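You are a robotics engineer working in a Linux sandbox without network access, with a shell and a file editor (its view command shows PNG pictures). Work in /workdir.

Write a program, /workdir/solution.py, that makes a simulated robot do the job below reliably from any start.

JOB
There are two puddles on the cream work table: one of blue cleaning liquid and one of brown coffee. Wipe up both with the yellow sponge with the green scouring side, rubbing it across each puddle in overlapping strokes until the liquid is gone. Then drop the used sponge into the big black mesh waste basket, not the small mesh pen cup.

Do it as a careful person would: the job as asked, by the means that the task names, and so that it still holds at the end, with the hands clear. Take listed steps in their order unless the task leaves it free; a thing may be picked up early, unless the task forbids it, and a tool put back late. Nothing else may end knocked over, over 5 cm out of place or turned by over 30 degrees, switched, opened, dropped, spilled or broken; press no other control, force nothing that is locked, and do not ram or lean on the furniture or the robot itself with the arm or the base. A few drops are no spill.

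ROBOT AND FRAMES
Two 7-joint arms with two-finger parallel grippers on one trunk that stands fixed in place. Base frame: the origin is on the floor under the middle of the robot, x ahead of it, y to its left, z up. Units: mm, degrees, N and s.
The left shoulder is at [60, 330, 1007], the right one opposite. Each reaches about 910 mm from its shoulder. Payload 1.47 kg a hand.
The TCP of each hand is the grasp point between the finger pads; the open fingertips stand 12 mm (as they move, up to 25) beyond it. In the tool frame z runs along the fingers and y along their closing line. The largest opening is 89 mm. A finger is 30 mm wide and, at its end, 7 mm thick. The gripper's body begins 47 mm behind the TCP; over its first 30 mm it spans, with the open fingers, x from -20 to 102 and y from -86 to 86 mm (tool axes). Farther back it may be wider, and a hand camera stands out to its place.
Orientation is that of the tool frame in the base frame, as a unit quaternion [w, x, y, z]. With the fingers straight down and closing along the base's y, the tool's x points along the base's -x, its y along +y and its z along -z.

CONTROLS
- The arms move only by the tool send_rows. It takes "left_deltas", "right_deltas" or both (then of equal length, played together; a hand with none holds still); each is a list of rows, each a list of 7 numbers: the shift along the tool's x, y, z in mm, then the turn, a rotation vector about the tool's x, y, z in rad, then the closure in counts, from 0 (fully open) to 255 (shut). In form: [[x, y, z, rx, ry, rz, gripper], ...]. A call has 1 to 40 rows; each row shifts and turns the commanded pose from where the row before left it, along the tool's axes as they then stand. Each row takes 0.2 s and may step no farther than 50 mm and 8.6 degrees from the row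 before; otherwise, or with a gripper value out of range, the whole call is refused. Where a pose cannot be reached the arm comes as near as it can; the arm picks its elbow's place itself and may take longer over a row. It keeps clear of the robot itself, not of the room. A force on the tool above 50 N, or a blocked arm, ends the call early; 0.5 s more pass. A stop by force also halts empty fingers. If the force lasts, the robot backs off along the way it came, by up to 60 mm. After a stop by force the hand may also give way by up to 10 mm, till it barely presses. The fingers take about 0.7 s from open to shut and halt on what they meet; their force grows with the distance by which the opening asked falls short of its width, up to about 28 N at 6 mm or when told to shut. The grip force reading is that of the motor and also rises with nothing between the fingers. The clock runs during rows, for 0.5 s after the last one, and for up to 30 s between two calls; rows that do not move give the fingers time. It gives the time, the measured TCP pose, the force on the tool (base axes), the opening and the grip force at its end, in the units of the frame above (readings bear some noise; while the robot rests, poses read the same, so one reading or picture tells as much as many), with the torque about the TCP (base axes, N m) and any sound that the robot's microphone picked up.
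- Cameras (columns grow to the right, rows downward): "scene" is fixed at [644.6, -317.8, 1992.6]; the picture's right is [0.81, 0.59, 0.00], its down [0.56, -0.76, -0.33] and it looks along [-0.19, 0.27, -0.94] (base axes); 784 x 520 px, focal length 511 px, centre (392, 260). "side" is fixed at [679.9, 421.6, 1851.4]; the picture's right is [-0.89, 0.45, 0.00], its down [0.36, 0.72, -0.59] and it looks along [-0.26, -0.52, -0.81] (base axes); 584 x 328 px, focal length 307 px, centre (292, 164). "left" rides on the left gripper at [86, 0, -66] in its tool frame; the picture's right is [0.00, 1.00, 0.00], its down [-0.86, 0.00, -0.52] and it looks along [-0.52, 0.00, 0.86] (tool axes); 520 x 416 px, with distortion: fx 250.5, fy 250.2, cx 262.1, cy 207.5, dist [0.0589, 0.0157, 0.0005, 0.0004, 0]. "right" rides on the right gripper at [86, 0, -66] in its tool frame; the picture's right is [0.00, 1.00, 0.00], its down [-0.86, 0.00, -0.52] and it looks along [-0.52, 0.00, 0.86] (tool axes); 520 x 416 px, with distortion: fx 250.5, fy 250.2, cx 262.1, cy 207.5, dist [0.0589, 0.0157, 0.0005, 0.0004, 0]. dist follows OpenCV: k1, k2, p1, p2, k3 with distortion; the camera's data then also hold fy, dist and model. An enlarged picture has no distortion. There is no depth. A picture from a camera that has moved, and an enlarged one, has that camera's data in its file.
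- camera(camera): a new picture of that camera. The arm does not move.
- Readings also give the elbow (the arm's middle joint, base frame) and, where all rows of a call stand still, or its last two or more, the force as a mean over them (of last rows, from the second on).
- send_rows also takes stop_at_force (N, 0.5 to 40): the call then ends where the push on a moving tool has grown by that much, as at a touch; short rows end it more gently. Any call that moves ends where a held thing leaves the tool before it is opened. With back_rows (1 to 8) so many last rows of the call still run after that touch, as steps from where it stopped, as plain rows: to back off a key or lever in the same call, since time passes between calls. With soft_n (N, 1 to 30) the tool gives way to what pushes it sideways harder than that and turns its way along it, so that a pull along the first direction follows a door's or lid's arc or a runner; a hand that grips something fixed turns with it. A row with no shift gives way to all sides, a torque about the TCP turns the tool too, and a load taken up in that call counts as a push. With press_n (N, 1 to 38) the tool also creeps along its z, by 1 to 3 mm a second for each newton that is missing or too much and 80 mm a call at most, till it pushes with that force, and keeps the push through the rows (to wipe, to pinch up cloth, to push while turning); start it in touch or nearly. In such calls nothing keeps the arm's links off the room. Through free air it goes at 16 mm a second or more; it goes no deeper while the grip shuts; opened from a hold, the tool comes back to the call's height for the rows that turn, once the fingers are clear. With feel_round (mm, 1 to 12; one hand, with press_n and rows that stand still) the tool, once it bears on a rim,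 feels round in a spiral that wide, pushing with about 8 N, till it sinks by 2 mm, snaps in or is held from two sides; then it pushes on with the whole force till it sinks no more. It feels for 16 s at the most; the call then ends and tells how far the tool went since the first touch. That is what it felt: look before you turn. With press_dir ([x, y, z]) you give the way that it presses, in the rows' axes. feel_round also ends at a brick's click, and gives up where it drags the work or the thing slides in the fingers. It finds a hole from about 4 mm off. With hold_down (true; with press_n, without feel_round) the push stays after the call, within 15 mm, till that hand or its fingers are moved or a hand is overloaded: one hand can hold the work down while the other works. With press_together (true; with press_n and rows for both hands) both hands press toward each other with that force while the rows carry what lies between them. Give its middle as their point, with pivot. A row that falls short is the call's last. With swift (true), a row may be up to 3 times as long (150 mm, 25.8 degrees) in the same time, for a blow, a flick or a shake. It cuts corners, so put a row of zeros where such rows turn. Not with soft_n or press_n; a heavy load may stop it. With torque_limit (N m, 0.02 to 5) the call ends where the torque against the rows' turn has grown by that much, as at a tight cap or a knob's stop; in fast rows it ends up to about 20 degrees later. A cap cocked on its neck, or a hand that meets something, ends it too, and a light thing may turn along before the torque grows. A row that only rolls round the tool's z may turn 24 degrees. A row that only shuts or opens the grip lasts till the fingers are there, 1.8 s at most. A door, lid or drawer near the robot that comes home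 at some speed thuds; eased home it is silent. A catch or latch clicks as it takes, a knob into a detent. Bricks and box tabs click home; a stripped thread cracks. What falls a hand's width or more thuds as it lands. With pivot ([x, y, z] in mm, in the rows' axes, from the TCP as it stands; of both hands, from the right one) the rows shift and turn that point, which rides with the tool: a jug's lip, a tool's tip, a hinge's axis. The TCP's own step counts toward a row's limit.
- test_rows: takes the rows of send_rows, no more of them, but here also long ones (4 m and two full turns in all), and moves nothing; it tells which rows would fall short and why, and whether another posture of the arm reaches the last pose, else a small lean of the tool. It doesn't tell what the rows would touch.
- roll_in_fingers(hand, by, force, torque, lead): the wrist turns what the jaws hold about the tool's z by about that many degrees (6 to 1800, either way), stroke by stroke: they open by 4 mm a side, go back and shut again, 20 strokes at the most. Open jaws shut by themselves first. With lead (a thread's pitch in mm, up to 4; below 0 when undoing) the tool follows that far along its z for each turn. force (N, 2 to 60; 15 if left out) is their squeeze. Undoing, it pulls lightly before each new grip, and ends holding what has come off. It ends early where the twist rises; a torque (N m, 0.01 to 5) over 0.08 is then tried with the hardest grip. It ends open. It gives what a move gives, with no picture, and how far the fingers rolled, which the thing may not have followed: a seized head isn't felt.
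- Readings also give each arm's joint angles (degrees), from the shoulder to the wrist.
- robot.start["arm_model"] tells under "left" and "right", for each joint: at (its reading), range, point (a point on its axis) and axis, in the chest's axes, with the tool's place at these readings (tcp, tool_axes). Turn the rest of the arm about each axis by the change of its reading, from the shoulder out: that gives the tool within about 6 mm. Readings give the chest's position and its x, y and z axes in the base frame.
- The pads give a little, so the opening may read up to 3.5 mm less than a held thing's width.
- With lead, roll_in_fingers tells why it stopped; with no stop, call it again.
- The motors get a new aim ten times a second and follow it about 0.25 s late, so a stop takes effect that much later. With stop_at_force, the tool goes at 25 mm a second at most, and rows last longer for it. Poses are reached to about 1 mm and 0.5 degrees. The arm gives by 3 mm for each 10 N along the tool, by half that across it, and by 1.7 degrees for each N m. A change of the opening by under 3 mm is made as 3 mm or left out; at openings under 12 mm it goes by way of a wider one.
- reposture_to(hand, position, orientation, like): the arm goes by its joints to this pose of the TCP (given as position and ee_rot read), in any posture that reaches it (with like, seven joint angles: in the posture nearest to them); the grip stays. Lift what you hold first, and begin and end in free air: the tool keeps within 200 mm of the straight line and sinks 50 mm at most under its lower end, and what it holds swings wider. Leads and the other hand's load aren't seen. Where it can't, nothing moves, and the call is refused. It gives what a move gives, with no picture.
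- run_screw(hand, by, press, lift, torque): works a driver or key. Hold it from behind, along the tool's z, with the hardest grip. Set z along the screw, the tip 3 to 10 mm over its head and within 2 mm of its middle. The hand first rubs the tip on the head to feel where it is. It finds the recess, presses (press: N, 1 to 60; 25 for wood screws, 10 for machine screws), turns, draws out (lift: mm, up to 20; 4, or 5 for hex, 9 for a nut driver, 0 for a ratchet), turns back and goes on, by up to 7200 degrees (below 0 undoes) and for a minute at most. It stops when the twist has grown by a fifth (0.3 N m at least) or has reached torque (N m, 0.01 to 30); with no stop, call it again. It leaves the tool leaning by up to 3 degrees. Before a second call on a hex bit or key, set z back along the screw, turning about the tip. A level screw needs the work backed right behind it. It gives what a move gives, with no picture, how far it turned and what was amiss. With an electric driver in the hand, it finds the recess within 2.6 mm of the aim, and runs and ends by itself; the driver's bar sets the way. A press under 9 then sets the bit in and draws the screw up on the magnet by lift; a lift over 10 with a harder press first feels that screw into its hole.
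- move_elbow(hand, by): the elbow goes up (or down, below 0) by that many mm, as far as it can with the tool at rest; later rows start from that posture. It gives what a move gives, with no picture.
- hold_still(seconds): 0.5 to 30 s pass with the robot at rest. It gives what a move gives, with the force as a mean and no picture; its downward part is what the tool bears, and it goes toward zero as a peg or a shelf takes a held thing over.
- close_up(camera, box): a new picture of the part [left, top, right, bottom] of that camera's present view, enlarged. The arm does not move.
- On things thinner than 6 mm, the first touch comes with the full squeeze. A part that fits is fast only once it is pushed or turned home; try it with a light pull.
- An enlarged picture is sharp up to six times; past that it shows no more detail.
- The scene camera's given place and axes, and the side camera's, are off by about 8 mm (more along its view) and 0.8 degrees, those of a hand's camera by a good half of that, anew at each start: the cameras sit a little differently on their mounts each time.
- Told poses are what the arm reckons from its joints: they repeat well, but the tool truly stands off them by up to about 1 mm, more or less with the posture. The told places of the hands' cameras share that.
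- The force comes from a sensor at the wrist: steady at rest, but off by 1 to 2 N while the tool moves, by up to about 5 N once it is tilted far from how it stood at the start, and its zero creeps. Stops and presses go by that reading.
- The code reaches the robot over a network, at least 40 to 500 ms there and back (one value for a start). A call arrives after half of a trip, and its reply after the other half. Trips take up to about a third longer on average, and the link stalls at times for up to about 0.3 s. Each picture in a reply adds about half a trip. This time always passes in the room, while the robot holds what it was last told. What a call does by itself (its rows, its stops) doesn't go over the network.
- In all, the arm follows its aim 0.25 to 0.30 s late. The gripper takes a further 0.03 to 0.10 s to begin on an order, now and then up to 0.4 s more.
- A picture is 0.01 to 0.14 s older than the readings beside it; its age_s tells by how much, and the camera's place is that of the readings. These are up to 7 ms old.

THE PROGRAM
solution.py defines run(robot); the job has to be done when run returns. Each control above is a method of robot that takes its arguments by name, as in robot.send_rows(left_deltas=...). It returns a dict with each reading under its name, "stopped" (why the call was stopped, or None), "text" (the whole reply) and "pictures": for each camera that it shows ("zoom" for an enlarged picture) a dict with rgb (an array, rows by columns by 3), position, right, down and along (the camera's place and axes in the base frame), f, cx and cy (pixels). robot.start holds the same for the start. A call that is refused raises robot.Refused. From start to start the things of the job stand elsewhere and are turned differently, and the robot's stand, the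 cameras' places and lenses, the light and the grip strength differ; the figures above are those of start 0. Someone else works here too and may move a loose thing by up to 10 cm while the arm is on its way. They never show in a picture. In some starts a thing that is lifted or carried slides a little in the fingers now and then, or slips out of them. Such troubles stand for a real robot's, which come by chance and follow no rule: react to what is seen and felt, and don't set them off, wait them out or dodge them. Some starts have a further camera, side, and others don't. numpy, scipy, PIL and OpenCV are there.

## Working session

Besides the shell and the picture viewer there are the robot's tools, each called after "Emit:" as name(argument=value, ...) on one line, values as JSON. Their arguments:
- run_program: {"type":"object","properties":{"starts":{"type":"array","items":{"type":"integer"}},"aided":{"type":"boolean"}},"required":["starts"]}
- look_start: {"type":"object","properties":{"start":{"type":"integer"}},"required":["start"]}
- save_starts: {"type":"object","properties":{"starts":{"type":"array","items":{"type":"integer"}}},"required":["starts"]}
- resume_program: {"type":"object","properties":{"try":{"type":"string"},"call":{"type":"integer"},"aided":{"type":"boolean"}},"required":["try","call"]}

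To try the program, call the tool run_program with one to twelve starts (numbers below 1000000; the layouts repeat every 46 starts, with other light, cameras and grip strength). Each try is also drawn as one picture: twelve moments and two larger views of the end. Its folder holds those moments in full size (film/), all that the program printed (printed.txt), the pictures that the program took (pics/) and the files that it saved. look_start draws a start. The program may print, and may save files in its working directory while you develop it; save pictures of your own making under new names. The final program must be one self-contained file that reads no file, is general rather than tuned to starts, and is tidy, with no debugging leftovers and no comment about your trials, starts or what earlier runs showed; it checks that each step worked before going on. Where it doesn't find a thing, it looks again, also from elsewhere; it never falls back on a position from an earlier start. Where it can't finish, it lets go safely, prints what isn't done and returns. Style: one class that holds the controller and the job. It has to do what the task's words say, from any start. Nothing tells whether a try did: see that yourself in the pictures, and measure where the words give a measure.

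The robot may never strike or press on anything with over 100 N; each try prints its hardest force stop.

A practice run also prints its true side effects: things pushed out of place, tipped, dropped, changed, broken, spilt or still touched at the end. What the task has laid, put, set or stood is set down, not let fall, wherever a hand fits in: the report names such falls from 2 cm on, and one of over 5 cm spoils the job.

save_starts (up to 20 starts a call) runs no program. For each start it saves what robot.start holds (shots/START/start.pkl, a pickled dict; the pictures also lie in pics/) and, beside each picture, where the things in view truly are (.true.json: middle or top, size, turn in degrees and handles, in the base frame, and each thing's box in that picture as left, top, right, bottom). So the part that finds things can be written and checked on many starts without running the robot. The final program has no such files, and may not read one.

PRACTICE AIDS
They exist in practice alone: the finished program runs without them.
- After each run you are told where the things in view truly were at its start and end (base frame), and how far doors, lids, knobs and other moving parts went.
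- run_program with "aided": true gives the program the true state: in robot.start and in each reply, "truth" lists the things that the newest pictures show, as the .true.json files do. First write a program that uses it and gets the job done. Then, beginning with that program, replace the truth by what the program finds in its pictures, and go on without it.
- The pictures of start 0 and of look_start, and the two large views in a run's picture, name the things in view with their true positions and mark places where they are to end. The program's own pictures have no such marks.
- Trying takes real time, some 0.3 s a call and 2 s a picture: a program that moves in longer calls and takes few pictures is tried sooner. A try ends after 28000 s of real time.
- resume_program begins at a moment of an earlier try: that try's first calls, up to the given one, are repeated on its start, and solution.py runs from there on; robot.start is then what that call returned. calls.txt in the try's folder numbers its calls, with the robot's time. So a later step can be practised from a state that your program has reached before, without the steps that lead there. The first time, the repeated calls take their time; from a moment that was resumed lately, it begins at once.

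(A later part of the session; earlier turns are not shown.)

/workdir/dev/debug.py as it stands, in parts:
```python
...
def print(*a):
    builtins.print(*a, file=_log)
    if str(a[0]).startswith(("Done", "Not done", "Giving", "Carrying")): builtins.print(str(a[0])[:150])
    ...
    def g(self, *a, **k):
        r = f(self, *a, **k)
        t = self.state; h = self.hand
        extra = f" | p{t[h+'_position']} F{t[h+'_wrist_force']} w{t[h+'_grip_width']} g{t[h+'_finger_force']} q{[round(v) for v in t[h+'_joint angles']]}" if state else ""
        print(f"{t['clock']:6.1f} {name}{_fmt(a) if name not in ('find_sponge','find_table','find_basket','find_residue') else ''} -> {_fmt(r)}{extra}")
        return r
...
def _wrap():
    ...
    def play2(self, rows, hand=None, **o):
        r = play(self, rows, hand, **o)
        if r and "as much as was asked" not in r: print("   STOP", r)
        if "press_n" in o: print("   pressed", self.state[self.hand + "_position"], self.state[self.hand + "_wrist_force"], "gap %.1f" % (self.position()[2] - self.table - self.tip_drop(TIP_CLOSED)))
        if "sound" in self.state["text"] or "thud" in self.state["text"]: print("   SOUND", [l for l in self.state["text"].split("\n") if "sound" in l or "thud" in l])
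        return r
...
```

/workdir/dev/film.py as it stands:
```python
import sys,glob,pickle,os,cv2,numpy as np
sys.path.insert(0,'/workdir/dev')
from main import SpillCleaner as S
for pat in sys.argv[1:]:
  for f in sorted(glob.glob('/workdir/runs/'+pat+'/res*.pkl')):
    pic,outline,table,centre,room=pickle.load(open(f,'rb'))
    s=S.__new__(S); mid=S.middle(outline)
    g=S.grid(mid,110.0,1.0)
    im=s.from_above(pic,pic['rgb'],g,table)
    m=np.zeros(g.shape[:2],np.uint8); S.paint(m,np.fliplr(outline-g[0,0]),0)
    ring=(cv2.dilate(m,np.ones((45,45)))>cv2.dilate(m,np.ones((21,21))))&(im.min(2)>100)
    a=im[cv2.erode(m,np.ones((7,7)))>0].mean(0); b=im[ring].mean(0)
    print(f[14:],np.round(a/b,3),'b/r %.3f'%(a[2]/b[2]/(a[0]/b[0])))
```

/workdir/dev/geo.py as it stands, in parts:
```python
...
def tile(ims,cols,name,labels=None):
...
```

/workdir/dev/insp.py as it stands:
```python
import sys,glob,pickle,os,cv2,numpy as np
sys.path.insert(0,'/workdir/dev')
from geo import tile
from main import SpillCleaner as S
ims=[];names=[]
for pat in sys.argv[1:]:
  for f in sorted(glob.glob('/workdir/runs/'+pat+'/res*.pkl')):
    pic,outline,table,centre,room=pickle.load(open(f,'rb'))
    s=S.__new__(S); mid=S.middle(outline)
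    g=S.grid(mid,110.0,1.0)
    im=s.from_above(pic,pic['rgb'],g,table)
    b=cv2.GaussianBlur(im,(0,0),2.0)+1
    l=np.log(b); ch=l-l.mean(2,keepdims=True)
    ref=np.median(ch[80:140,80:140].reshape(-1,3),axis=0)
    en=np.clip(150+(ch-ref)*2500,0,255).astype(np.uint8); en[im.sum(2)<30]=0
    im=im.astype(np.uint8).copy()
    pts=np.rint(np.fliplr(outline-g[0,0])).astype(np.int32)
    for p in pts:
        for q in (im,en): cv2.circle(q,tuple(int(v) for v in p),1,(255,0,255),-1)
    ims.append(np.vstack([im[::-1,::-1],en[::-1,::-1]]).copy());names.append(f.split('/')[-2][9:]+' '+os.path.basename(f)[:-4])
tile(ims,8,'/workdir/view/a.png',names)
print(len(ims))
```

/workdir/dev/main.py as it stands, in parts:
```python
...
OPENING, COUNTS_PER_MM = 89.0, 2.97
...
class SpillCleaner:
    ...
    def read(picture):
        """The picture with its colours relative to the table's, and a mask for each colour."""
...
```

Emit:
run_program(starts=[47,48,49,50,51,52,54,55,57,58])

```text
start 47: the program ran to its end; ended at 98 s after 60 calls; force stops 0; side effects: none; picture: runs/007_start47/film.png
truly, at the start (base frame, mm): sponge middle [549.0, 157.0, 863.0]; waste paper basket middle [540.0, -250.0, 992.0], turned -90.0 degrees
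truly, at the end (base frame, mm): sponge middle [532.0, -263.0, 867.0]; waste paper basket middle [540.0, -250.0, 992.0], turned -90.0 degrees; red fine liner middle [707.0, -65.0, 917.0], turned -90.0 degrees; blue fine liner middle [707.0, -93.0, 917.0], turned -90.0 degrees; pen stand middle [705.0, -135.0, 879.0], turned -90.0 degrees; hex key middle [669.0, 365.0, 849.0], turned -88.0 degrees
truly, parts that move: third right small parts cabinet drawer slides from 0 (shut) to 125 (open) mm: 0 at the start, 0 to 0 on the way, 0 at the end; second right small parts cabinet drawer slides from 0 (shut) to 125 (open) mm: 0 at the start, 0 to 0 on the way, 0 at the end; ink pad lid turns from 0 (shut) to 170 (open) degrees: -0 at the start, -0 to -0 on the way, -0 at the end; bottom right small parts cabinet drawer slides from 0 (shut) to 125 (open) mm: 0 at the start, 0 to 0 on the way, 0 at the end; plot key slides from 0 (shut) to 3 (open) mm: -0 at the start, -0 to -0 on the way, -0 at the end; stop key slides from 0 (shut) to 3 (open) mm: -0 at the start, -0 to -0 on the way, -0 at the end; pen key slides from 0 (shut) to 3 (open) mm: -0 at the start, -0 to -0 on the way, -0 at the end; park key slides from 0 (shut) to 3 (open) mm: -0 at the start, -0 to -0 on the way, -0 at the end
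Done.

start 48: the program ran to its end; ended at 124 s after 62 calls; force stops 0; side effects: none; picture: runs/007_start48/film.png
truly, at the start (base frame, mm): sponge middle [517.0, 398.0, 863.0]; waste paper basket middle [590.0, -250.0, 992.0], turned -90.0 degrees
truly, at the end (base frame, mm): sponge middle [592.0, -262.0, 867.0]; waste paper basket middle [590.0, -250.0, 992.0], turned -90.0 degrees; red fine liner middle [757.0, -65.0, 917.0], turned -90.0 degrees; blue fine liner middle [757.0, -93.0, 917.0], turned -90.0 degrees; top right small parts cabinet drawer middle [985.0, 354.0, 1095.0], slid to 0.0 (shut 0.0, open 125.0); pen stand middle [755.0, -135.0, 879.0], turned -90.0 degrees; hex key middle [719.0, 365.0, 849.0], turned -88.0 degrees
truly, parts that move: top right small parts cabinet drawer slides from 0 (shut) to 125 (open) mm: 0 at the start, 0 to 0 on the way, 0 at the end; second right small parts cabinet drawer slides from 0 (shut) to 125 (open) mm: 0 at the start, 0 to 0 on the way, 0 at the end; top third small parts cabinet drawer slides from 0 (shut) to 125 (open) mm: 0 at the start, 0 to 0 on the way, 0 at the end; ink pad lid turns from 0 (shut) to 170 (open) degrees: -0 at the start, -0 to -0 on the way, -0 at the end; plot key slides from 0 (shut) to 3 (open) mm: -0 at the start, -0 to -0 on the way, -0 at the end; stop key slides from 0 (shut) to 3 (open) mm: -0 at the start, -0 to -0 on the way, -0 at the end; pen key slides from 0 (shut) to 3 (open) mm: -0 at the start, -0 to -0 on the way, -0 at the end; park key slides from 0 (shut) to 3 (open) mm: -0 at the start, -0 to -0 on the way, -0 at the end
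Done.

start 49: the program ran to its end; ended at 106 s after 60 calls; force stops 0; side effects: none; picture: runs/007_start49/film.png
truly, at the start (base frame, mm): sponge middle [576.0, 214.0, 863.0]; waste paper basket middle [563.0, -297.0, 992.0], turned 84.0 degrees
truly, at the end (base frame, mm): sponge middle [576.0, -307.0, 867.0]; waste paper basket middle [563.0, -297.0, 992.0], turned 84.0 degrees; red fine liner middle [757.0, -115.0, 917.0], turned -90.0 degrees; blue fine liner middle [757.0, -143.0, 917.0], turned -90.0 degrees; top right small parts cabinet drawer middle [985.0, 304.0, 1095.0], slid to 0.0 (shut 0.0, open 125.0); pen stand middle [755.0, -185.0, 879.0], turned -90.0 degrees; hex key middle [719.0, 315.0, 849.0], turned -88.0 degrees
truly, parts that move: top right small parts cabinet drawer slides from 0 (shut) to 125 (open) mm: 0 at the start, 0 to 0 on the way, 0 at the end; second right small parts cabinet drawer slides from 0 (shut) to 125 (open) mm: 0 at the start, 0 to 0 on the way, 0 at the end; third right small parts cabinet drawer slides from 0 (shut) to 125 (open) mm: 0 at the start, 0 to 0 on the way, 0 at the end; bottom right small parts cabinet drawer slides from 0 (shut) to 125 (open) mm: 0 at the start, 0 to 0 on the way, 0 at the end; ink pad lid turns from 0 (shut) to 170 (open) degrees: -0 at the start, -0 to -0 on the way, -0 at the end; plot key slides from 0 (shut) to 3 (open) mm: -0 at the start, -0 to -0 on the way, -0 at the end; stop key slides from 0 (shut) to 3 (open) mm: -0 at the start, -0 to -0 on the way, -0 at the end; pen key slides from 0 (shut) to 3 (open) mm: -0 at the start, -0 to -0 on the way, -0 at the end
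Done.

start 50: the program ran to its end; ended at 107 s after 60 calls; force stops 0; side effects: none; picture: runs/007_start50/film.png
truly, at the start (base frame, mm): sponge middle [509.0, -45.0, 863.0]; waste paper basket middle [562.0, -351.0, 992.0], turned 10.0 degrees
truly, at the end (base frame, mm): sponge middle [583.0, -370.0, 867.0]; waste paper basket middle [562.0, -351.0, 992.0], turned 10.0 degrees; red fine liner middle [757.0, -115.0, 917.0], turned -90.0 degrees; blue fine liner middle [757.0, -143.0, 917.0], turned -90.0 degrees; top right small parts cabinet drawer middle [985.0, 304.0, 1095.0], slid to 0.0 (shut 0.0, open 125.0); second right small parts cabinet drawer middle [985.0, 304.0, 1022.0], slid to 0.0 (shut 0.0, open 125.0); hex key middle [719.0, 315.0, 849.0], turned -88.0 degrees; pen stand middle [755.0, -185.0, 879.0], turned -90.0 degrees
truly, parts that move: top right small parts cabinet drawer slides from 0 (shut) to 125 (open) mm: 0 at the start, 0 to 0 on the way, 0 at the end; second right small parts cabinet drawer slides from 0 (shut) to 125 (open) mm: 0 at the start, 0 to 0 on the way, 0 at the end; top third small parts cabinet drawer slides from 0 (shut) to 125 (open) mm: 0 at the start, 0 to 0 on the way, 0 at the end; third right small parts cabinet drawer slides from 0 (shut) to 125 (open) mm: 0 at the start, 0 to 0 on the way, 0 at the end; second third small parts cabinet drawer slides from 0 (shut) to 125 (open) mm: 0 at the start, 0 to 0 on the way, 0 at the end; plot key slides from 0 (shut) to 3 (open) mm: -0 at the start, -0 to -0 on the way, -0 at the end; stop key slides from 0 (shut) to 3 (open) mm: -0 at the start, -0 to -0 on the way, -0 at the end; ink pad lid turns from 0 (shut) to 170 (open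) degrees: -0 at the start, -0 to -0 on the way, -0 at the end
Done.

start 51: the program ran to its end; ended at 98 s after 60 calls; force stops 0; side effects: none; picture: runs/007_start51/film.png
truly, at the start (base frame, mm): sponge middle [519.0, 430.0, 863.0]; waste paper basket middle [590.0, -250.0, 992.0], turned -90.0 degrees
truly, at the end (base frame, mm): sponge middle [584.0, -233.0, 867.0]; waste paper basket middle [590.0, -250.0, 992.0], turned -90.0 degrees; red fine liner middle [757.0, -65.0, 917.0], turned -90.0 degrees; blue fine liner middle [757.0, -93.0, 917.0], turned -90.0 degrees; top right small parts cabinet drawer middle [985.0, 354.0, 1095.0], slid to 0.0 (shut 0.0, open 125.0); pen stand middle [755.0, -135.0, 879.0], turned -90.0 degrees; hex key middle [719.0, 365.0, 849.0], turned -88.0 degrees
truly, parts that move: top right small parts cabinet drawer slides from 0 (shut) to 125 (open) mm: 0 at the start, 0 to 0 on the way, 0 at the end; second right small parts cabinet drawer slides from 0 (shut) to 125 (open) mm: 0 at the start, 0 to 0 on the way, 0 at the end; top third small parts cabinet drawer slides from 0 (shut) to 125 (open) mm: 0 at the start, 0 to 0 on the way, 0 at the end; ink pad lid turns from 0 (shut) to 170 (open) degrees: -0 at the start, -0 to -0 on the way, -0 at the end; plot key slides from 0 (shut) to 3 (open) mm: -0 at the start, -0 to -0 on the way, -0 at the end; stop key slides from 0 (shut) to 3 (open) mm: -0 at the start, -0 to -0 on the way, -0 at the end; pen key slides from 0 (shut) to 3 (open) mm: -0 at the start, -0 to -0 on the way, -0 at the end; park key slides from 0 (shut) to 3 (open) mm: -0 at the start, -0 to -0 on the way, -0 at the end
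Done.

start 52: the program ran to its end; ended at 111 s after 60 calls; force stops 0; side effects: none; picture: runs/007_start52/film.png
truly, at the start (base frame, mm): sponge middle [553.0, 122.0, 863.0]; waste paper basket middle [640.0, -300.0, 992.0], turned -90.0 degrees
truly, at the end (base frame, mm): sponge middle [647.0, -302.0, 867.0]; waste paper basket middle [640.0, -300.0, 992.0], turned -90.0 degrees; red fine liner middle [807.0, -115.0, 917.0], turned -90.0 degrees; blue fine liner middle [807.0, -143.0, 917.0], turned -90.0 degrees; top right small parts cabinet drawer middle [1035.0, 304.0, 1095.0], slid to 0.0 (shut 0.0, open 125.0); pen stand middle [805.0, -185.0, 879.0], turned -90.0 degrees; hex key middle [769.0, 315.0, 849.0], turned -88.0 degrees
truly, parts that move: top right small parts cabinet drawer slides from 0 (shut) to 125 (open) mm: 0 at the start, 0 to 0 on the way, 0 at the end; second right small parts cabinet drawer slides from 0 (shut) to 125 (open) mm: 0 at the start, 0 to 0 on the way, 0 at the end; top third small parts cabinet drawer slides from 0 (shut) to 125 (open) mm: 0 at the start, 0 to 0 on the way, 0 at the end; plot key slides from 0 (shut) to 3 (open) mm: -0 at the start, -0 to -0 on the way, -0 at the end; stop key slides from 0 (shut) to 3 (open) mm: -0 at the start, -0 to -0 on the way, -0 at the end; ink pad lid turns from 0 (shut) to 170 (open) degrees: -0 at the start, -0 to -0 on the way, -0 at the end; pen key slides from 0 (shut) to 3 (open) mm: -0 at the start, -0 to -0 on the way, -0 at the end; third right small parts cabinet drawer slides from 0 (shut) to 125 (open) mm: 0 at the start, 0 to 0 on the way, 0 at the end
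Done.

start 54: the program ran to its end; ended at 97 s after 60 calls; force stops 0; side effects: none; picture: runs/007_start54/film.png
truly, at the start (base frame, mm): sponge middle [440.0, 73.0, 863.0]; waste paper basket middle [540.0, -200.0, 992.0], turned -90.0 degrees
truly, at the end (base frame, mm): sponge middle [567.0, -212.0, 867.0]; waste paper basket middle [540.0, -200.0, 992.0], turned -90.0 degrees; red fine liner middle [707.0, -15.0, 917.0], turned -90.0 degrees; blue fine liner middle [707.0, -43.0, 917.0], turned -90.0 degrees; top right small parts cabinet drawer middle [935.0, 404.0, 1095.0], slid to 0.0 (shut 0.0, open 125.0); hex key middle [669.0, 415.0, 849.0], turned -88.0 degrees
truly, parts that move: top right small parts cabinet drawer slides from 0 (shut) to 125 (open) mm: 0 at the start, 0 to 0 on the way, 0 at the end; second right small parts cabinet drawer slides from 0 (shut) to 125 (open) mm: 0 at the start, 0 to 0 on the way, 0 at the end; plot key slides from 0 (shut) to 3 (open) mm: -0 at the start, -0 to -0 on the way, -0 at the end; ink pad lid turns from 0 (shut) to 170 (open) degrees: -0 at the start, -0 to -0 on the way, -0 at the end; stop key slides from 0 (shut) to 3 (open) mm: -0 at the start, -0 to -0 on the way, -0 at the end; pen key slides from 0 (shut) to 3 (open) mm: -0 at the start, -0 to -0 on the way, -0 at the end; park key slides from 0 (shut) to 3 (open) mm: -0 at the start, -0 to -0 on the way, -0 at the end; third right small parts cabinet drawer slides from 0 (shut) to 125 (open) mm: 0 at the start, 0 to 0 on the way, 0 at the end
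Done.

start 55: the program ran to its end; ended at 115 s after 60 calls; force stops 0; side effects: none; picture: runs/007_start55/film.png
truly, at the start (base frame, mm): sponge middle [503.0, 343.0, 863.0]; waste paper basket middle [540.0, -250.0, 992.0], turned -90.0 degrees
truly, at the end (base frame, mm): sponge middle [531.0, -256.0, 867.0]; waste paper basket middle [540.0, -250.0, 992.0], turned -90.0 degrees; red fine liner middle [707.0, -65.0, 917.0], turned -90.0 degrees; blue fine liner middle [707.0, -93.0, 917.0], turned -90.0 degrees; pen stand middle [705.0, -135.0, 879.0], turned -90.0 degrees; second right small parts cabinet drawer middle [935.0, 354.0, 1022.0], slid to 0.0 (shut 0.0, open 125.0); hex key middle [669.0, 365.0, 849.0], turned -88.0 degrees
truly, parts that move: second right small parts cabinet drawer slides from 0 (shut) to 125 (open) mm: 0 at the start, 0 to 0 on the way, 0 at the end; third right small parts cabinet drawer slides from 0 (shut) to 125 (open) mm: 0 at the start, 0 to 0 on the way, 0 at the end; bottom right small parts cabinet drawer slides from 0 (shut) to 125 (open) mm: 0 at the start, 0 to 0 on the way, 0 at the end; third third small parts cabinet drawer slides from 0 (shut) to 125 (open) mm: 0 at the start, 0 to 0 on the way, 0 at the end; bottom third small parts cabinet drawer slides from 0 (shut) to 125 (open) mm: 0 at the start, 0 to 0 on the way, 0 at the end; ink pad lid turns from 0 (shut) to 170 (open) degrees: -0 at the start, -0 to -0 on the way, -0 at the end; plot key slides from 0 (shut) to 3 (open) mm: -0 at the start, -0 to -0 on the way, -0 at the end; stop key slides from 0 (shut) to 3 (open) mm: -0 at the start, -0 to -0 on the way, -0 at the end
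Done.

start 57: the program ran to its end; ended at 93 s after 60 calls; force stops 0; side effects: none; picture: runs/007_start57/film.png
truly, at the start (base frame, mm): sponge middle [634.0, 168.0, 863.0]; waste paper basket middle [590.0, -250.0, 992.0], turned -90.0 degrees
truly, at the end (base frame, mm): sponge middle [607.0, -259.0, 867.0]; waste paper basket middle [590.0, -250.0, 992.0], turned -90.0 degrees; red fine liner middle [757.0, -65.0, 917.0], turned -90.0 degrees; blue fine liner middle [757.0, -93.0, 917.0], turned -90.0 degrees; hex key middle [719.0, 365.0, 849.0], turned -88.0 degrees
truly, parts that move: second right small parts cabinet drawer slides from 0 (shut) to 125 (open) mm: 0 at the start, 0 to 0 on the way, 0 at the end; ink pad lid turns from 0 (shut) to 170 (open) degrees: -0 at the start, -0 to -0 on the way, -0 at the end; third right small parts cabinet drawer slides from 0 (shut) to 125 (open) mm: 0 at the start, 0 to 0 on the way, 0 at the end; bottom right small parts cabinet drawer slides from 0 (shut) to 125 (open) mm: 0 at the start, 0 to 0 on the way, 0 at the end; third third small parts cabinet drawer slides from 0 (shut) to 125 (open) mm: 0 at the start, 0 to 0 on the way, 0 at the end; bottom third small parts cabinet drawer slides from 0 (shut) to 125 (open) mm: 0 at the start, 0 to 0 on the way, 0 at the end; plot key slides from 0 (shut) to 3 (open) mm: -0 at the start, -0 to -0 on the way, -0 at the end; stop key slides from 0 (shut) to 3 (open) mm: -0 at the start, -0 to -0 on the way, -0 at the end
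Done.

start 58: the program ran to its end; ended at 122 s after 60 calls; force stops 0; side effects: none; picture: runs/007_start58/film.png
truly, at the start (base frame, mm): sponge middle [531.0, 203.0, 863.0]; waste paper basket middle [567.0, -156.0, 992.0], turned 175.0 degrees
truly, at the end (base frame, mm): sponge middle [576.0, -169.0, 867.0]; waste paper basket middle [567.0, -156.0, 992.0], turned 175.0 degrees; red fine liner middle [757.0, -15.0, 917.0], turned -90.0 degrees; nut middle [942.0, 384.0, 1082.0], turned -50.0 degrees; blue fine liner middle [757.0, -43.0, 917.0], turned -90.0 degrees; top right small parts cabinet drawer middle [985.0, 404.0, 1095.0], slid to 0.0 (shut 0.0, open 125.0); pen stand middle [755.0, -85.0, 879.0], turned -90.0 degrees; hex key middle [719.0, 415.0, 849.0], turned -88.0 degrees; second right small parts cabinet drawer middle [985.0, 404.0, 1022.0], slid to 0.0 (shut 0.0, open 125.0)
truly, parts that move: top right small parts cabinet drawer slides from 0 (shut) to 125 (open) mm: 0 at the start, 0 to 0 on the way, 0 at the end; second right small parts cabinet drawer slides from 0 (shut) to 125 (open) mm: 0 at the start, 0 to 0 on the way, 0 at the end; third right small parts cabinet drawer slides from 0 (shut) to 125 (open) mm: 0 at the start, 0 to 0 on the way, 0 at the end; plot key slides from 0 (shut) to 3 (open) mm: -0 at the start, -0 to -0 on the way, -0 at the end; ink pad lid turns from 0 (shut) to 170 (open) degrees: -0 at the start, -0 to -0 on the way, -0 at the end; stop key slides from 0 (shut) to 3 (open) mm: -0 at the start, -0 to -0 on the way, -0 at the end; pen key slides from 0 (shut) to 3 (open) mm: -0 at the start, -0 to -0 on the way, -0 at the end; bottom right small parts cabinet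 drawer slides from 0 (shut) to 125 (open) mm: 0 at the start, 0 to 0 on the way, 0 at the end
Done.
```

```bash
cd /workdir; cat > dev/sum.py <<'EOF'
import sys,glob,re
for pat in sys.argv[1:]:
  for f in sorted(glob.glob('/workdir/runs/'+pat+'/log.txt')):
    t=open(f).read()
    print(f.split('/')[-2], 'lean',re.findall(r'lean (\S+)',t)[:1], 'aim',re.findall(r'aim_error.*-> (.*)',t), 'clear',re.findall(r'clear (\S+) basket (\S+)',t),'iou',re.findall(r'iou (\S+)',t),'gap',re.findall(r'gap (\S+)',t),'g',re.findall(r'take_sponge.* g(\S+)',t),'res',re.findall(r'find_residue -> (.*)',t),re.findall(r'(STOP.*|Carrying.*|Giving.*|Not done.*)',t))
EOF
python dev/sum.py '007_*'; cd dev; python insp.py '007_*'; python film.py '007_*' | awk '{print $1,$NF}' | paste - - 
```

```text
007_start47 lean ['25.0'] aim ['(0.8, 1.0, 0.8)', '(4.6, 0.0, 0.0)'] clear [('33', '54'), ('36', '253')] iou ['0.892', '0.887', '0.854'] gap ['9.5', '9.6'] g ['5.1'] res ['[]', '[]'] []
007_start48 lean ['25.0'] aim ['(1.6, 15.5, 89.6)', '(4.3, 1.6, 0.4)', '(2.8, 0.5, 0.2)'] clear [('31', '42'), ('36', '238')] iou ['0.968', '0.968', '0.945'] gap ['8.6', '8.5'] g ['6.6'] res ['[]', '[]'] []
007_start49 lean ['25.0'] aim ['(0.4, 2.4, 0.0)', '(0.8, 0.4, 0.6)'] clear [('32', '40'), ('30', '243')] iou ['0.962', '0.944', '0.929'] gap ['8.7', '8.8'] g ['6.7'] res ['[]', '[]'] []
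007_start50 lean ['25.0'] aim ['(1.0, 3.3, 0.6)', '(1.2, 1.5, 0.2)'] clear [('34', '93'), ('29', '297')] iou ['0.981', '0.984', '0.978'] gap ['9.2', '8.8'] g ['6.7'] res ['[]', '[]'] []
007_start51 lean ['25.0'] aim ['(11.2, 5.0, 0.8)', '(1.9, 0.4, 0.1)'] clear [('32', '35'), ('35', '235')] iou ['0.982', '0.975', '0.929'] gap ['8.0', '8.0'] g ['6.6'] res ['[]', '[]'] []
007_start52 lean ['35.0'] aim ['(4.3, 1.9, 0.8)', '(2.3, 1.2, 0.1)'] clear [('29', '56'), ('34', '247')] iou ['0.977', '0.954', '0.941'] gap ['8.6', '8.6'] g ['6.2'] res ['[]', '[]'] []
007_start54 lean ['25.0'] aim ['(0.9, 0.8, 0.2)', '(0.8, 0.4, 0.0)'] clear [('30', '45'), ('39', '236')] iou ['0.951', '0.960', '0.908'] gap ['7.7', '8.1'] g ['6.7'] res ['[]', '[]'] []
007_start55 lean ['25.0'] aim ['(0.7, 1.5, 0.6)', '(1.2, 0.1, 0.9)'] clear [('32', '46'), ('34', '248')] iou ['0.970', '0.971', '0.933'] gap ['7.4', '7.4'] g ['6.5'] res ['[]', '[]'] []
007_start57 lean ['25.0'] aim ['(4.5, 3.0, 1.1)', '(0.2, 0.3, 0.3)'] clear [('32', '44'), ('38', '242')] iou ['0.976', '0.978', '0.942'] gap ['7.2', '7.5'] g ['6.4'] res ['[]', '[]'] []
007_start58 lean ['25.0'] aim ['(0.9, 3.3, 0.1)', '(0.5, 0.9, 0.0)'] clear [('13', '20'), ('38', '187')] iou ['0.981', '0.980', '0.962'] gap ['9.1', '8.6'] g ['6.9'] res ['[]', '[]'] []
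20
007_start47/res1.pkl 0.960	007_start47/res2.pkl 1.000
007_start48/res1.pkl 0.965	007_start48/res2.pkl 1.001
007_start49/res1.pkl 0.963	007_start49/res2.pkl 1.000
007_start50/res1.pkl 0.963	007_start50/res2.pkl 0.995
007_start51/res1.pkl 0.960	007_start51/res2.pkl 1.002
007_start52/res1.pkl 0.962	007_start52/res2.pkl 1.004
007_start54/res1.pkl 0.964	007_start54/res2.pkl 1.002
007_start55/res1.pkl 0.961	007_start55/res2.pkl 0.993
007_start57/res1.pkl 0.961	007_start57/res2.pkl 1.002
007_start58/res1.pkl 0.965	007_start58/res2.pkl 0.998
```

View /workdir/view/a.png

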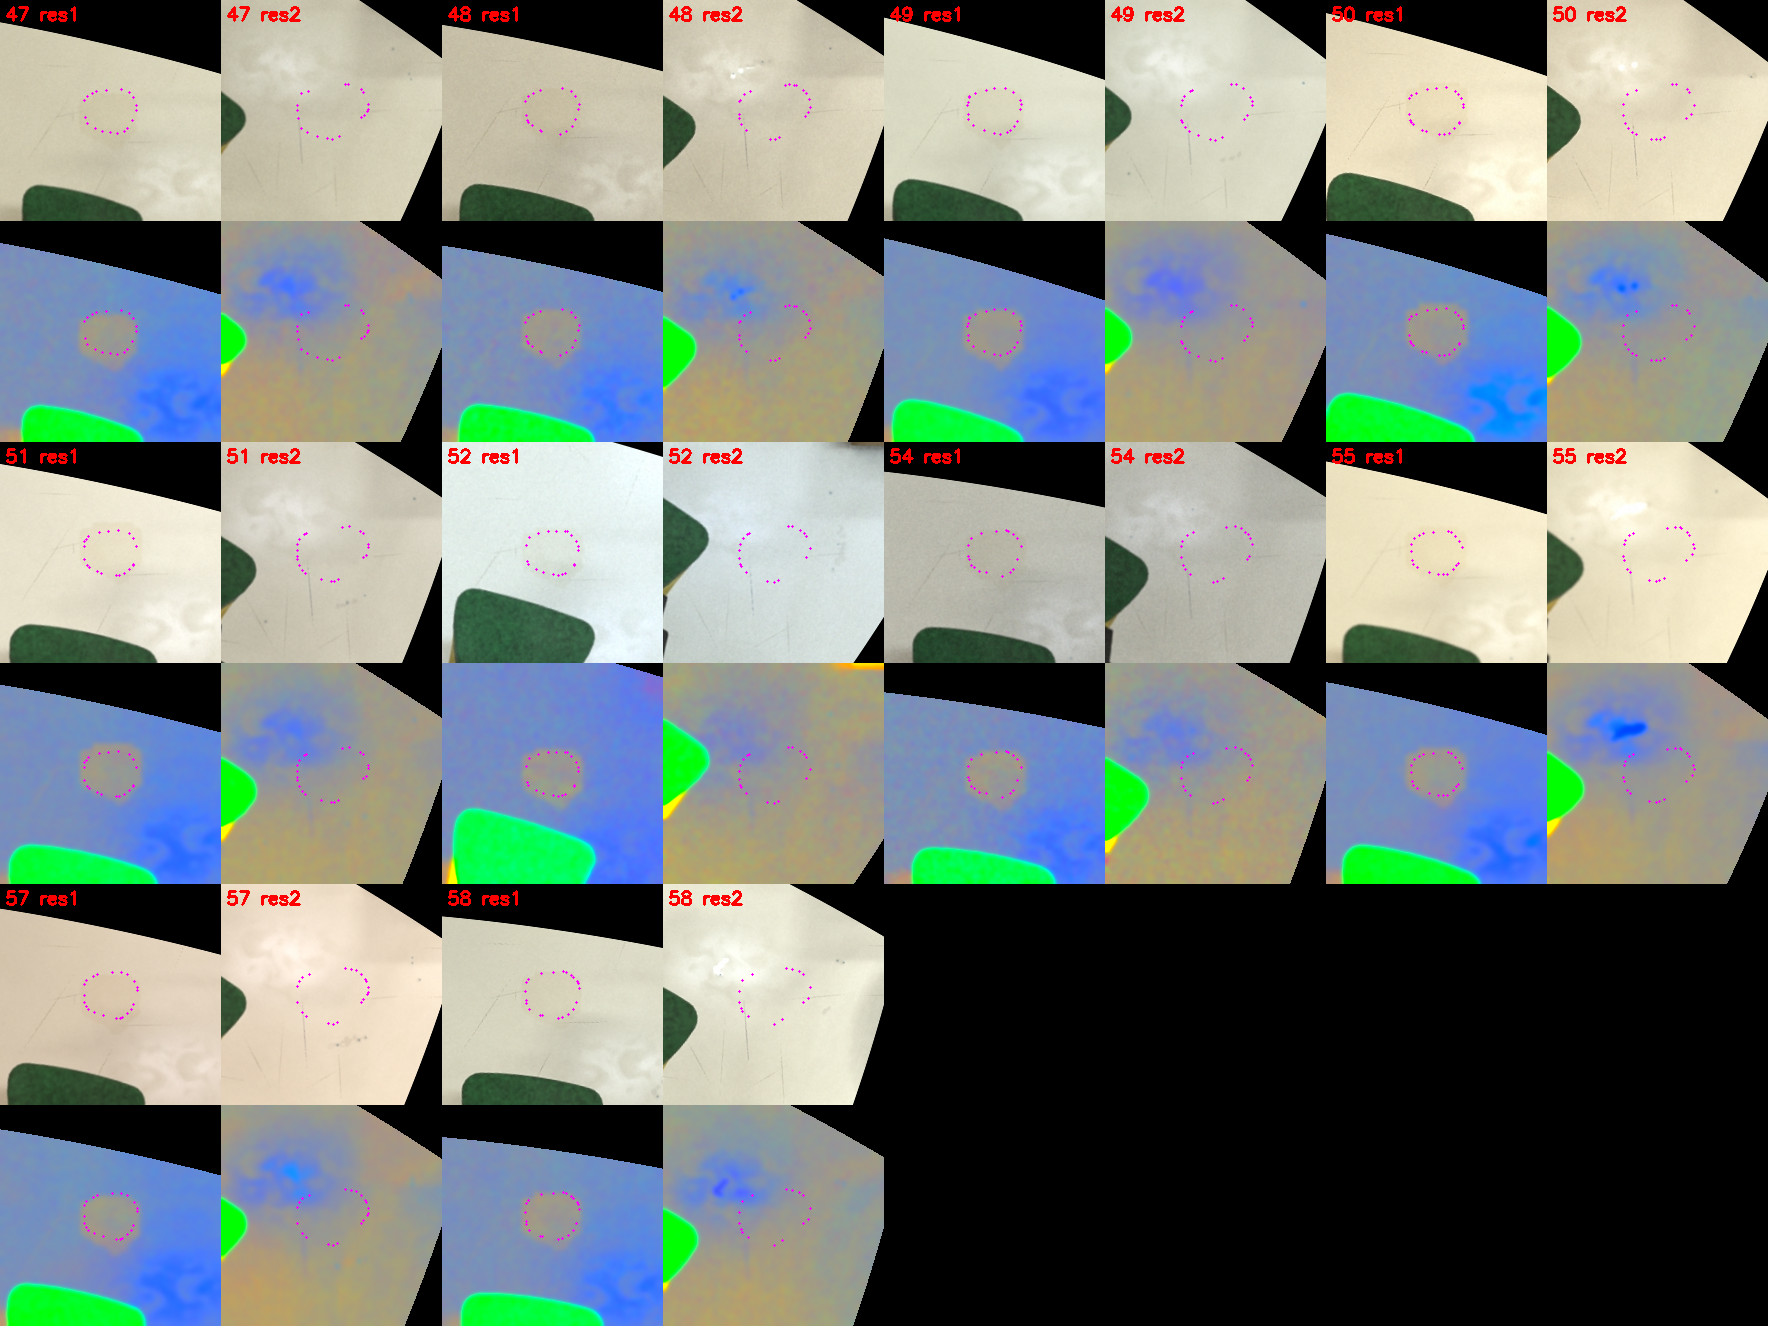

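```bash
cd /workdir && sed -n 5,22p runs/007_start48/log.txt | cut -c1-200; echo; sed -n 5,22p runs/007_start47/log.txt | cut -c1-200; cd dev; python - <<'EOF'
import glob,cv2,os
from geo import tile
fs=sorted(glob.glob('/workdir/runs/007_start47/pics/0[1-7]*_left.png'))[1:5]+sorted(glob.glob('/workdir/runs/007_start48/pics/01[1-9]_*.png'))[:4]
tile([cv2.imread(f)[:,:,::-1] for f in fs],4,'/workdir/view/a.png',[f.split('/')[-3][4:]+os.path.basename(f)[:-4] for f in fs])
EOF
```

```text
survey left lean 25.0 table 844.0 [array([615.6,  23.5]), array([734.4, 179.4])] basket [ 582.2 -247.2] {'scene': array([-3.7,  9.9]), 'right': array([-11.5,  -1.9]), 'side': array([-13.4,  10.4])}
  16.9 set_opening(89.0) -> None | p[626.4, 212.6, 1187.7] F[0.3, 0.1, 0.2] w88.8 g0.0 q[20, 3, -10, 86, 6, 67, -12]
  16.9 find_basket -> [ 581.8 -248.5]
  16.9 find_sponge -> ([504.6 386.3], 102.2, 68.8)
  21.8 travel([500.1 400.1 984. ], -77.8) -> None | p[501.5, 401.0, 983.6] F[0.3, 0.1, -0.1] w88.8 g0.1 q[9, -3, -30, 120, 25, 69, -109]
  21.8 find_sponge -> ([517.2 401.8], 12.0, 62.4)
  21.8 aim_error([517.2 401.8], 12.0) -> (1.6, 15.5, 89.6)
  26.0 travel([513.3 400.9 984. ], 12.0) -> None | p[513.3, 399.8, 984.1] F[0.3, 0.0, 0.3] w88.8 g0.1 q[-8, -18, 0, 142, -3, 32, 6]
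  26.0 find_sponge -> ([513.3 398.2], 12.2, 62.6)
  26.0 aim_error([513.3 398.2], 12.2) -> (4.3, 1.6, 0.4)
  31.3 feel_down(34.6, 4.0, 5.0) -> False | p[509.2, 398.2, 878.2] F[0.1, -0.3, 0.3] w88.8 g0.1 q[-10, -6, 1, 151, -6, 11, 9]
  34.1 feel_down(-2.8, 3.0, 2.0) -> True | p[509.6, 398.1, 864.9] F[-0.1, 0.1, 0.5] w88.8 g0.1 q[-11, -4, 2, 151, -9, 9, 12]
  35.3 find_sponge -> ([516.2 398.9], 12.3, 59.9)
  35.3 aim_error([516.2 398.9], 12.3) -> (2.8, 0.5, 0.2)
  37.7 set_opening(40.7) -> None | p[510.3, 397.7, 885.7] F[-1.3, -0.3, 4.7] w40.8 g7.9 q[-10, -7, 1, 150, -6, 12, 9]
  39.1 take_sponge() -> None | p[509.4, 397.4, 929.5] F[0.4, 0.1, -0.1] w40.4 g6.6 q[-9, -14, 1, 148, -4, 21, 8]
  39.1 find_basket -> [ 582.1 -246.2]
   plan heading -73 bearing -29 n 90 clear 31 basket 42

survey left lean 25.0 table 836.0 [array([570.1,  21.1]), array([693.6, 178. ])] basket [ 540.9 -255.1] {'scene': array([-2. ,  7.9]), 'right': array([ -4.8, -11.6]), 'side': array([ 7.5, -6.8])}
  14.1 set_opening(89.0) -> None | p[581.4, 215.3, 1185.9] F[0.3, 0.1, 0.4] w88.8 g0.1 q[22, -7, -11, 97, 4, 65, -13]
  14.1 find_basket -> [ 540.9 -255.1]
  14.1 find_sponge -> ([550.8 150.2], 68.9, 63.5)
  18.1 travel([547.4 154.4 976. ], 68.9) -> None | p[547.0, 154.6, 976.1] F[-0.3, -0.2, -0.1] w88.8 g0.0 q[25, 11, 6, 103, -27, 72, 110]
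  18.1 find_sponge -> ([547.8 159.4], 68.3, 63.3)
  18.1 aim_error([547.8 159.4], 68.3) -> (0.8, 1.0, 0.8)
  21.9 feel_down(34.6, 4.0, 5.0) -> False | p[546.5, 155.7, 870.3] F[-0.5, 0.0, -0.2] w88.8 g0.1 q[28, 18, 2, 112, -31, 57, 116]
  23.5 feel_down(-2.8, 3.0, 2.0) -> True | p[546.6, 155.7, 864.7] F[-0.3, -0.2, 0.3] w88.8 g0.0 q[28, 18, 1, 113, -31, 56, 116]
  24.3 find_sponge -> ([549.6 163.7], 68.1, 57.4)
  24.3 aim_error([549.6 163.7], 68.1) -> (4.6, 0.0, 0.0)
  26.1 set_opening(39.1) -> None | p[547.3, 154.6, 885.1] F[-0.9, -0.3, 5.3] w40.4 g8.6 q[28, 16, 2, 112, -30, 59, 115]
  27.3 take_sponge() -> None | p[546.8, 155.8, 930.3] F[-0.1, -0.3, -0.6] w44.8 g5.1 q[28, 14, 2, 108, -28, 65, 112]
  27.3 find_basket -> [ 537.6 -260.2]
   plan heading -71 bearing -31 n 90 clear 33 basket 54
  33.0 travel([541.4 103.6 932.5], -71.5) -> None | p[541.3, 103.3, 931.4] F[0.4, 0.1, 0.1] w39.6 g6.3 q[17, 5, 2, 122, 30, 41, -73]
   in hand: area 18288 iou 0.892 g 6.3
  33.0 grip_is_sound() -> True
```

View /workdir/view/a.png

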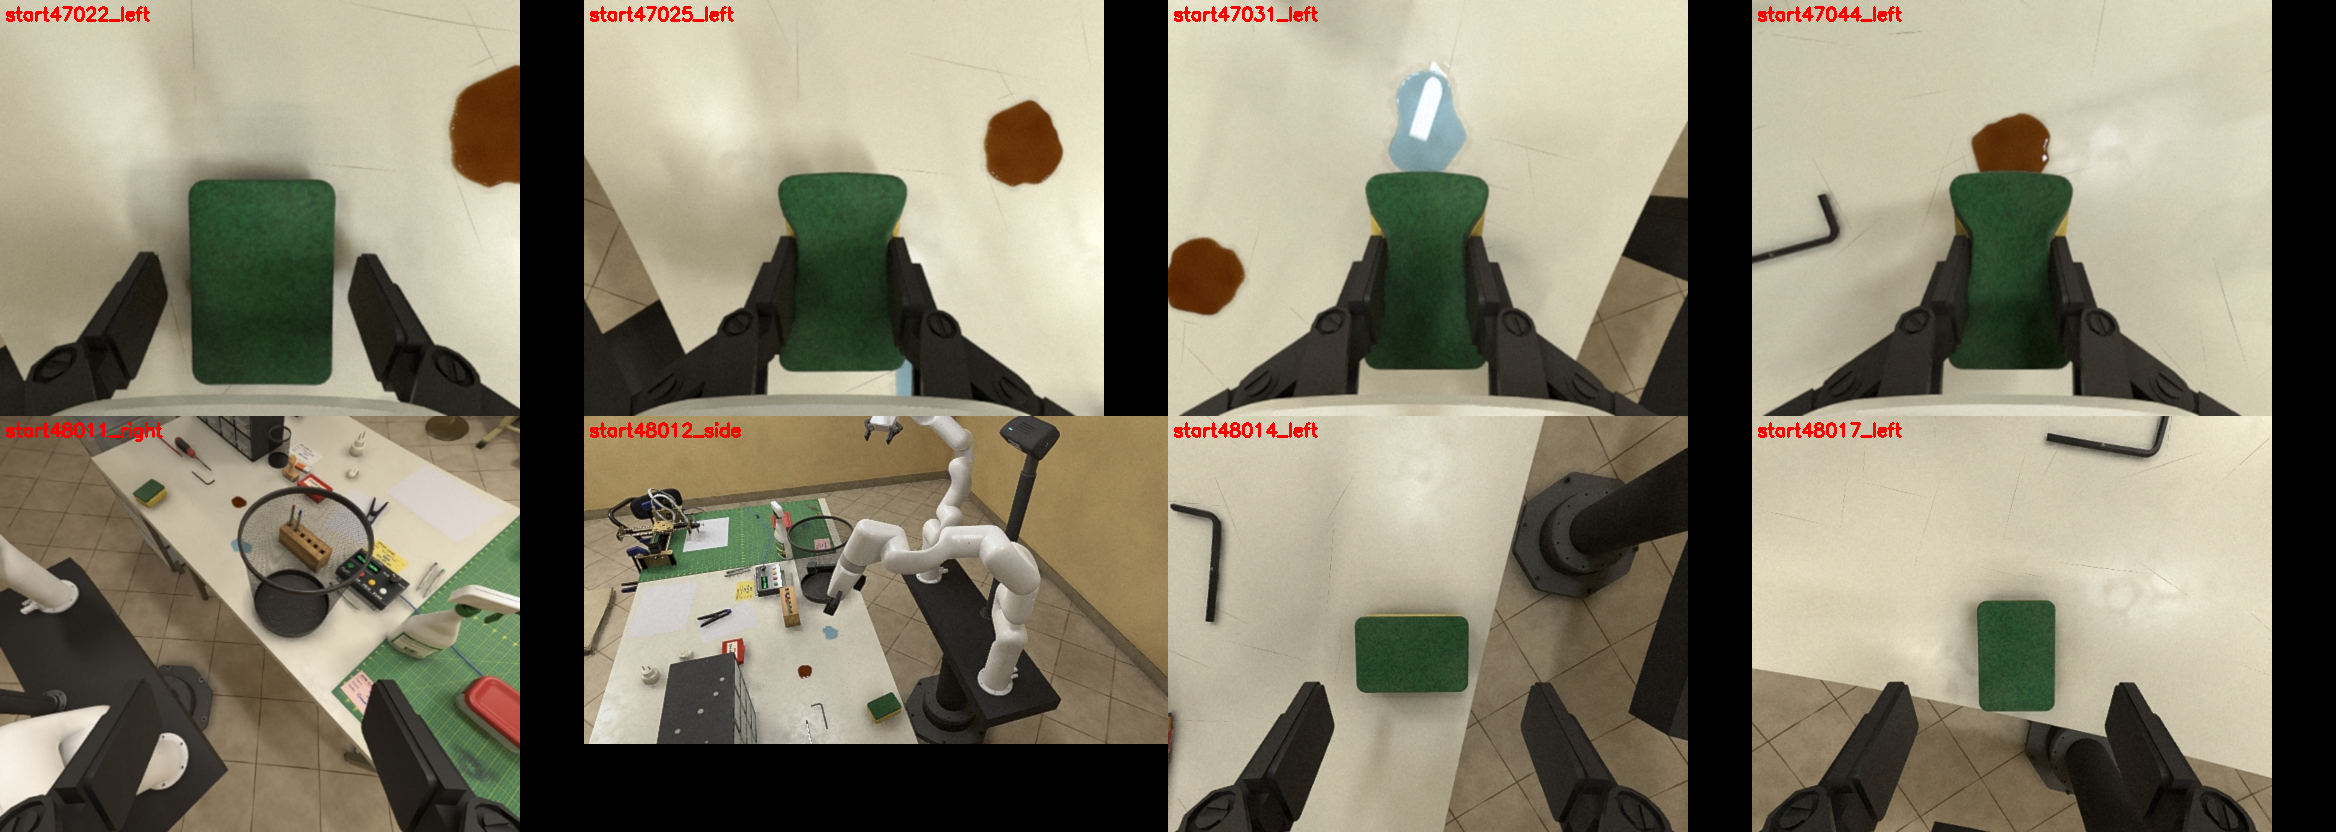

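```bash
cd /workdir && python - <<'EOF'
s=open('dev/debug.py').read()
s=s.replace('''        if "press_n" in o: print''','''        h = hand or self.hand
        want = OPENING - self.closure[h] / COUNTS_PER_MM
        if abs(self.state[h + "_grip_width"] - want) > 2.5: print("   WIDTH", self.state["clock"], self.state[h + "_grip_width"], "want %.1f" % want, self.state[h + "_finger_force"])
        if "press_n" in o: print''')
open('dev/debug.py','w').write(s)
s=open('dev/sum.py').read().replace('STOP.*|','STOP.*|WIDTH.*|')
open('dev/sum.py','w').write(s)
EOF
cat dev/main.py dev/debug.py > solution.py; grep -ho " w[0-9.]* g[0-9.]*" runs/00[457]*/log.txt | sort | uniq -c | awk '{print $2}' | uniq | tr '\n' ' '
```

```text
w37.6 w38.0 w38.3 w38.4 w39.1 w39.6 w39.9 w40.0 w40.3 w40.4 w40.5 w40.6 w40.7 w40.8 w41.2 w41.6 w42.0 w44.8 w88.4 w88.7 w88.8 w89.0 
```

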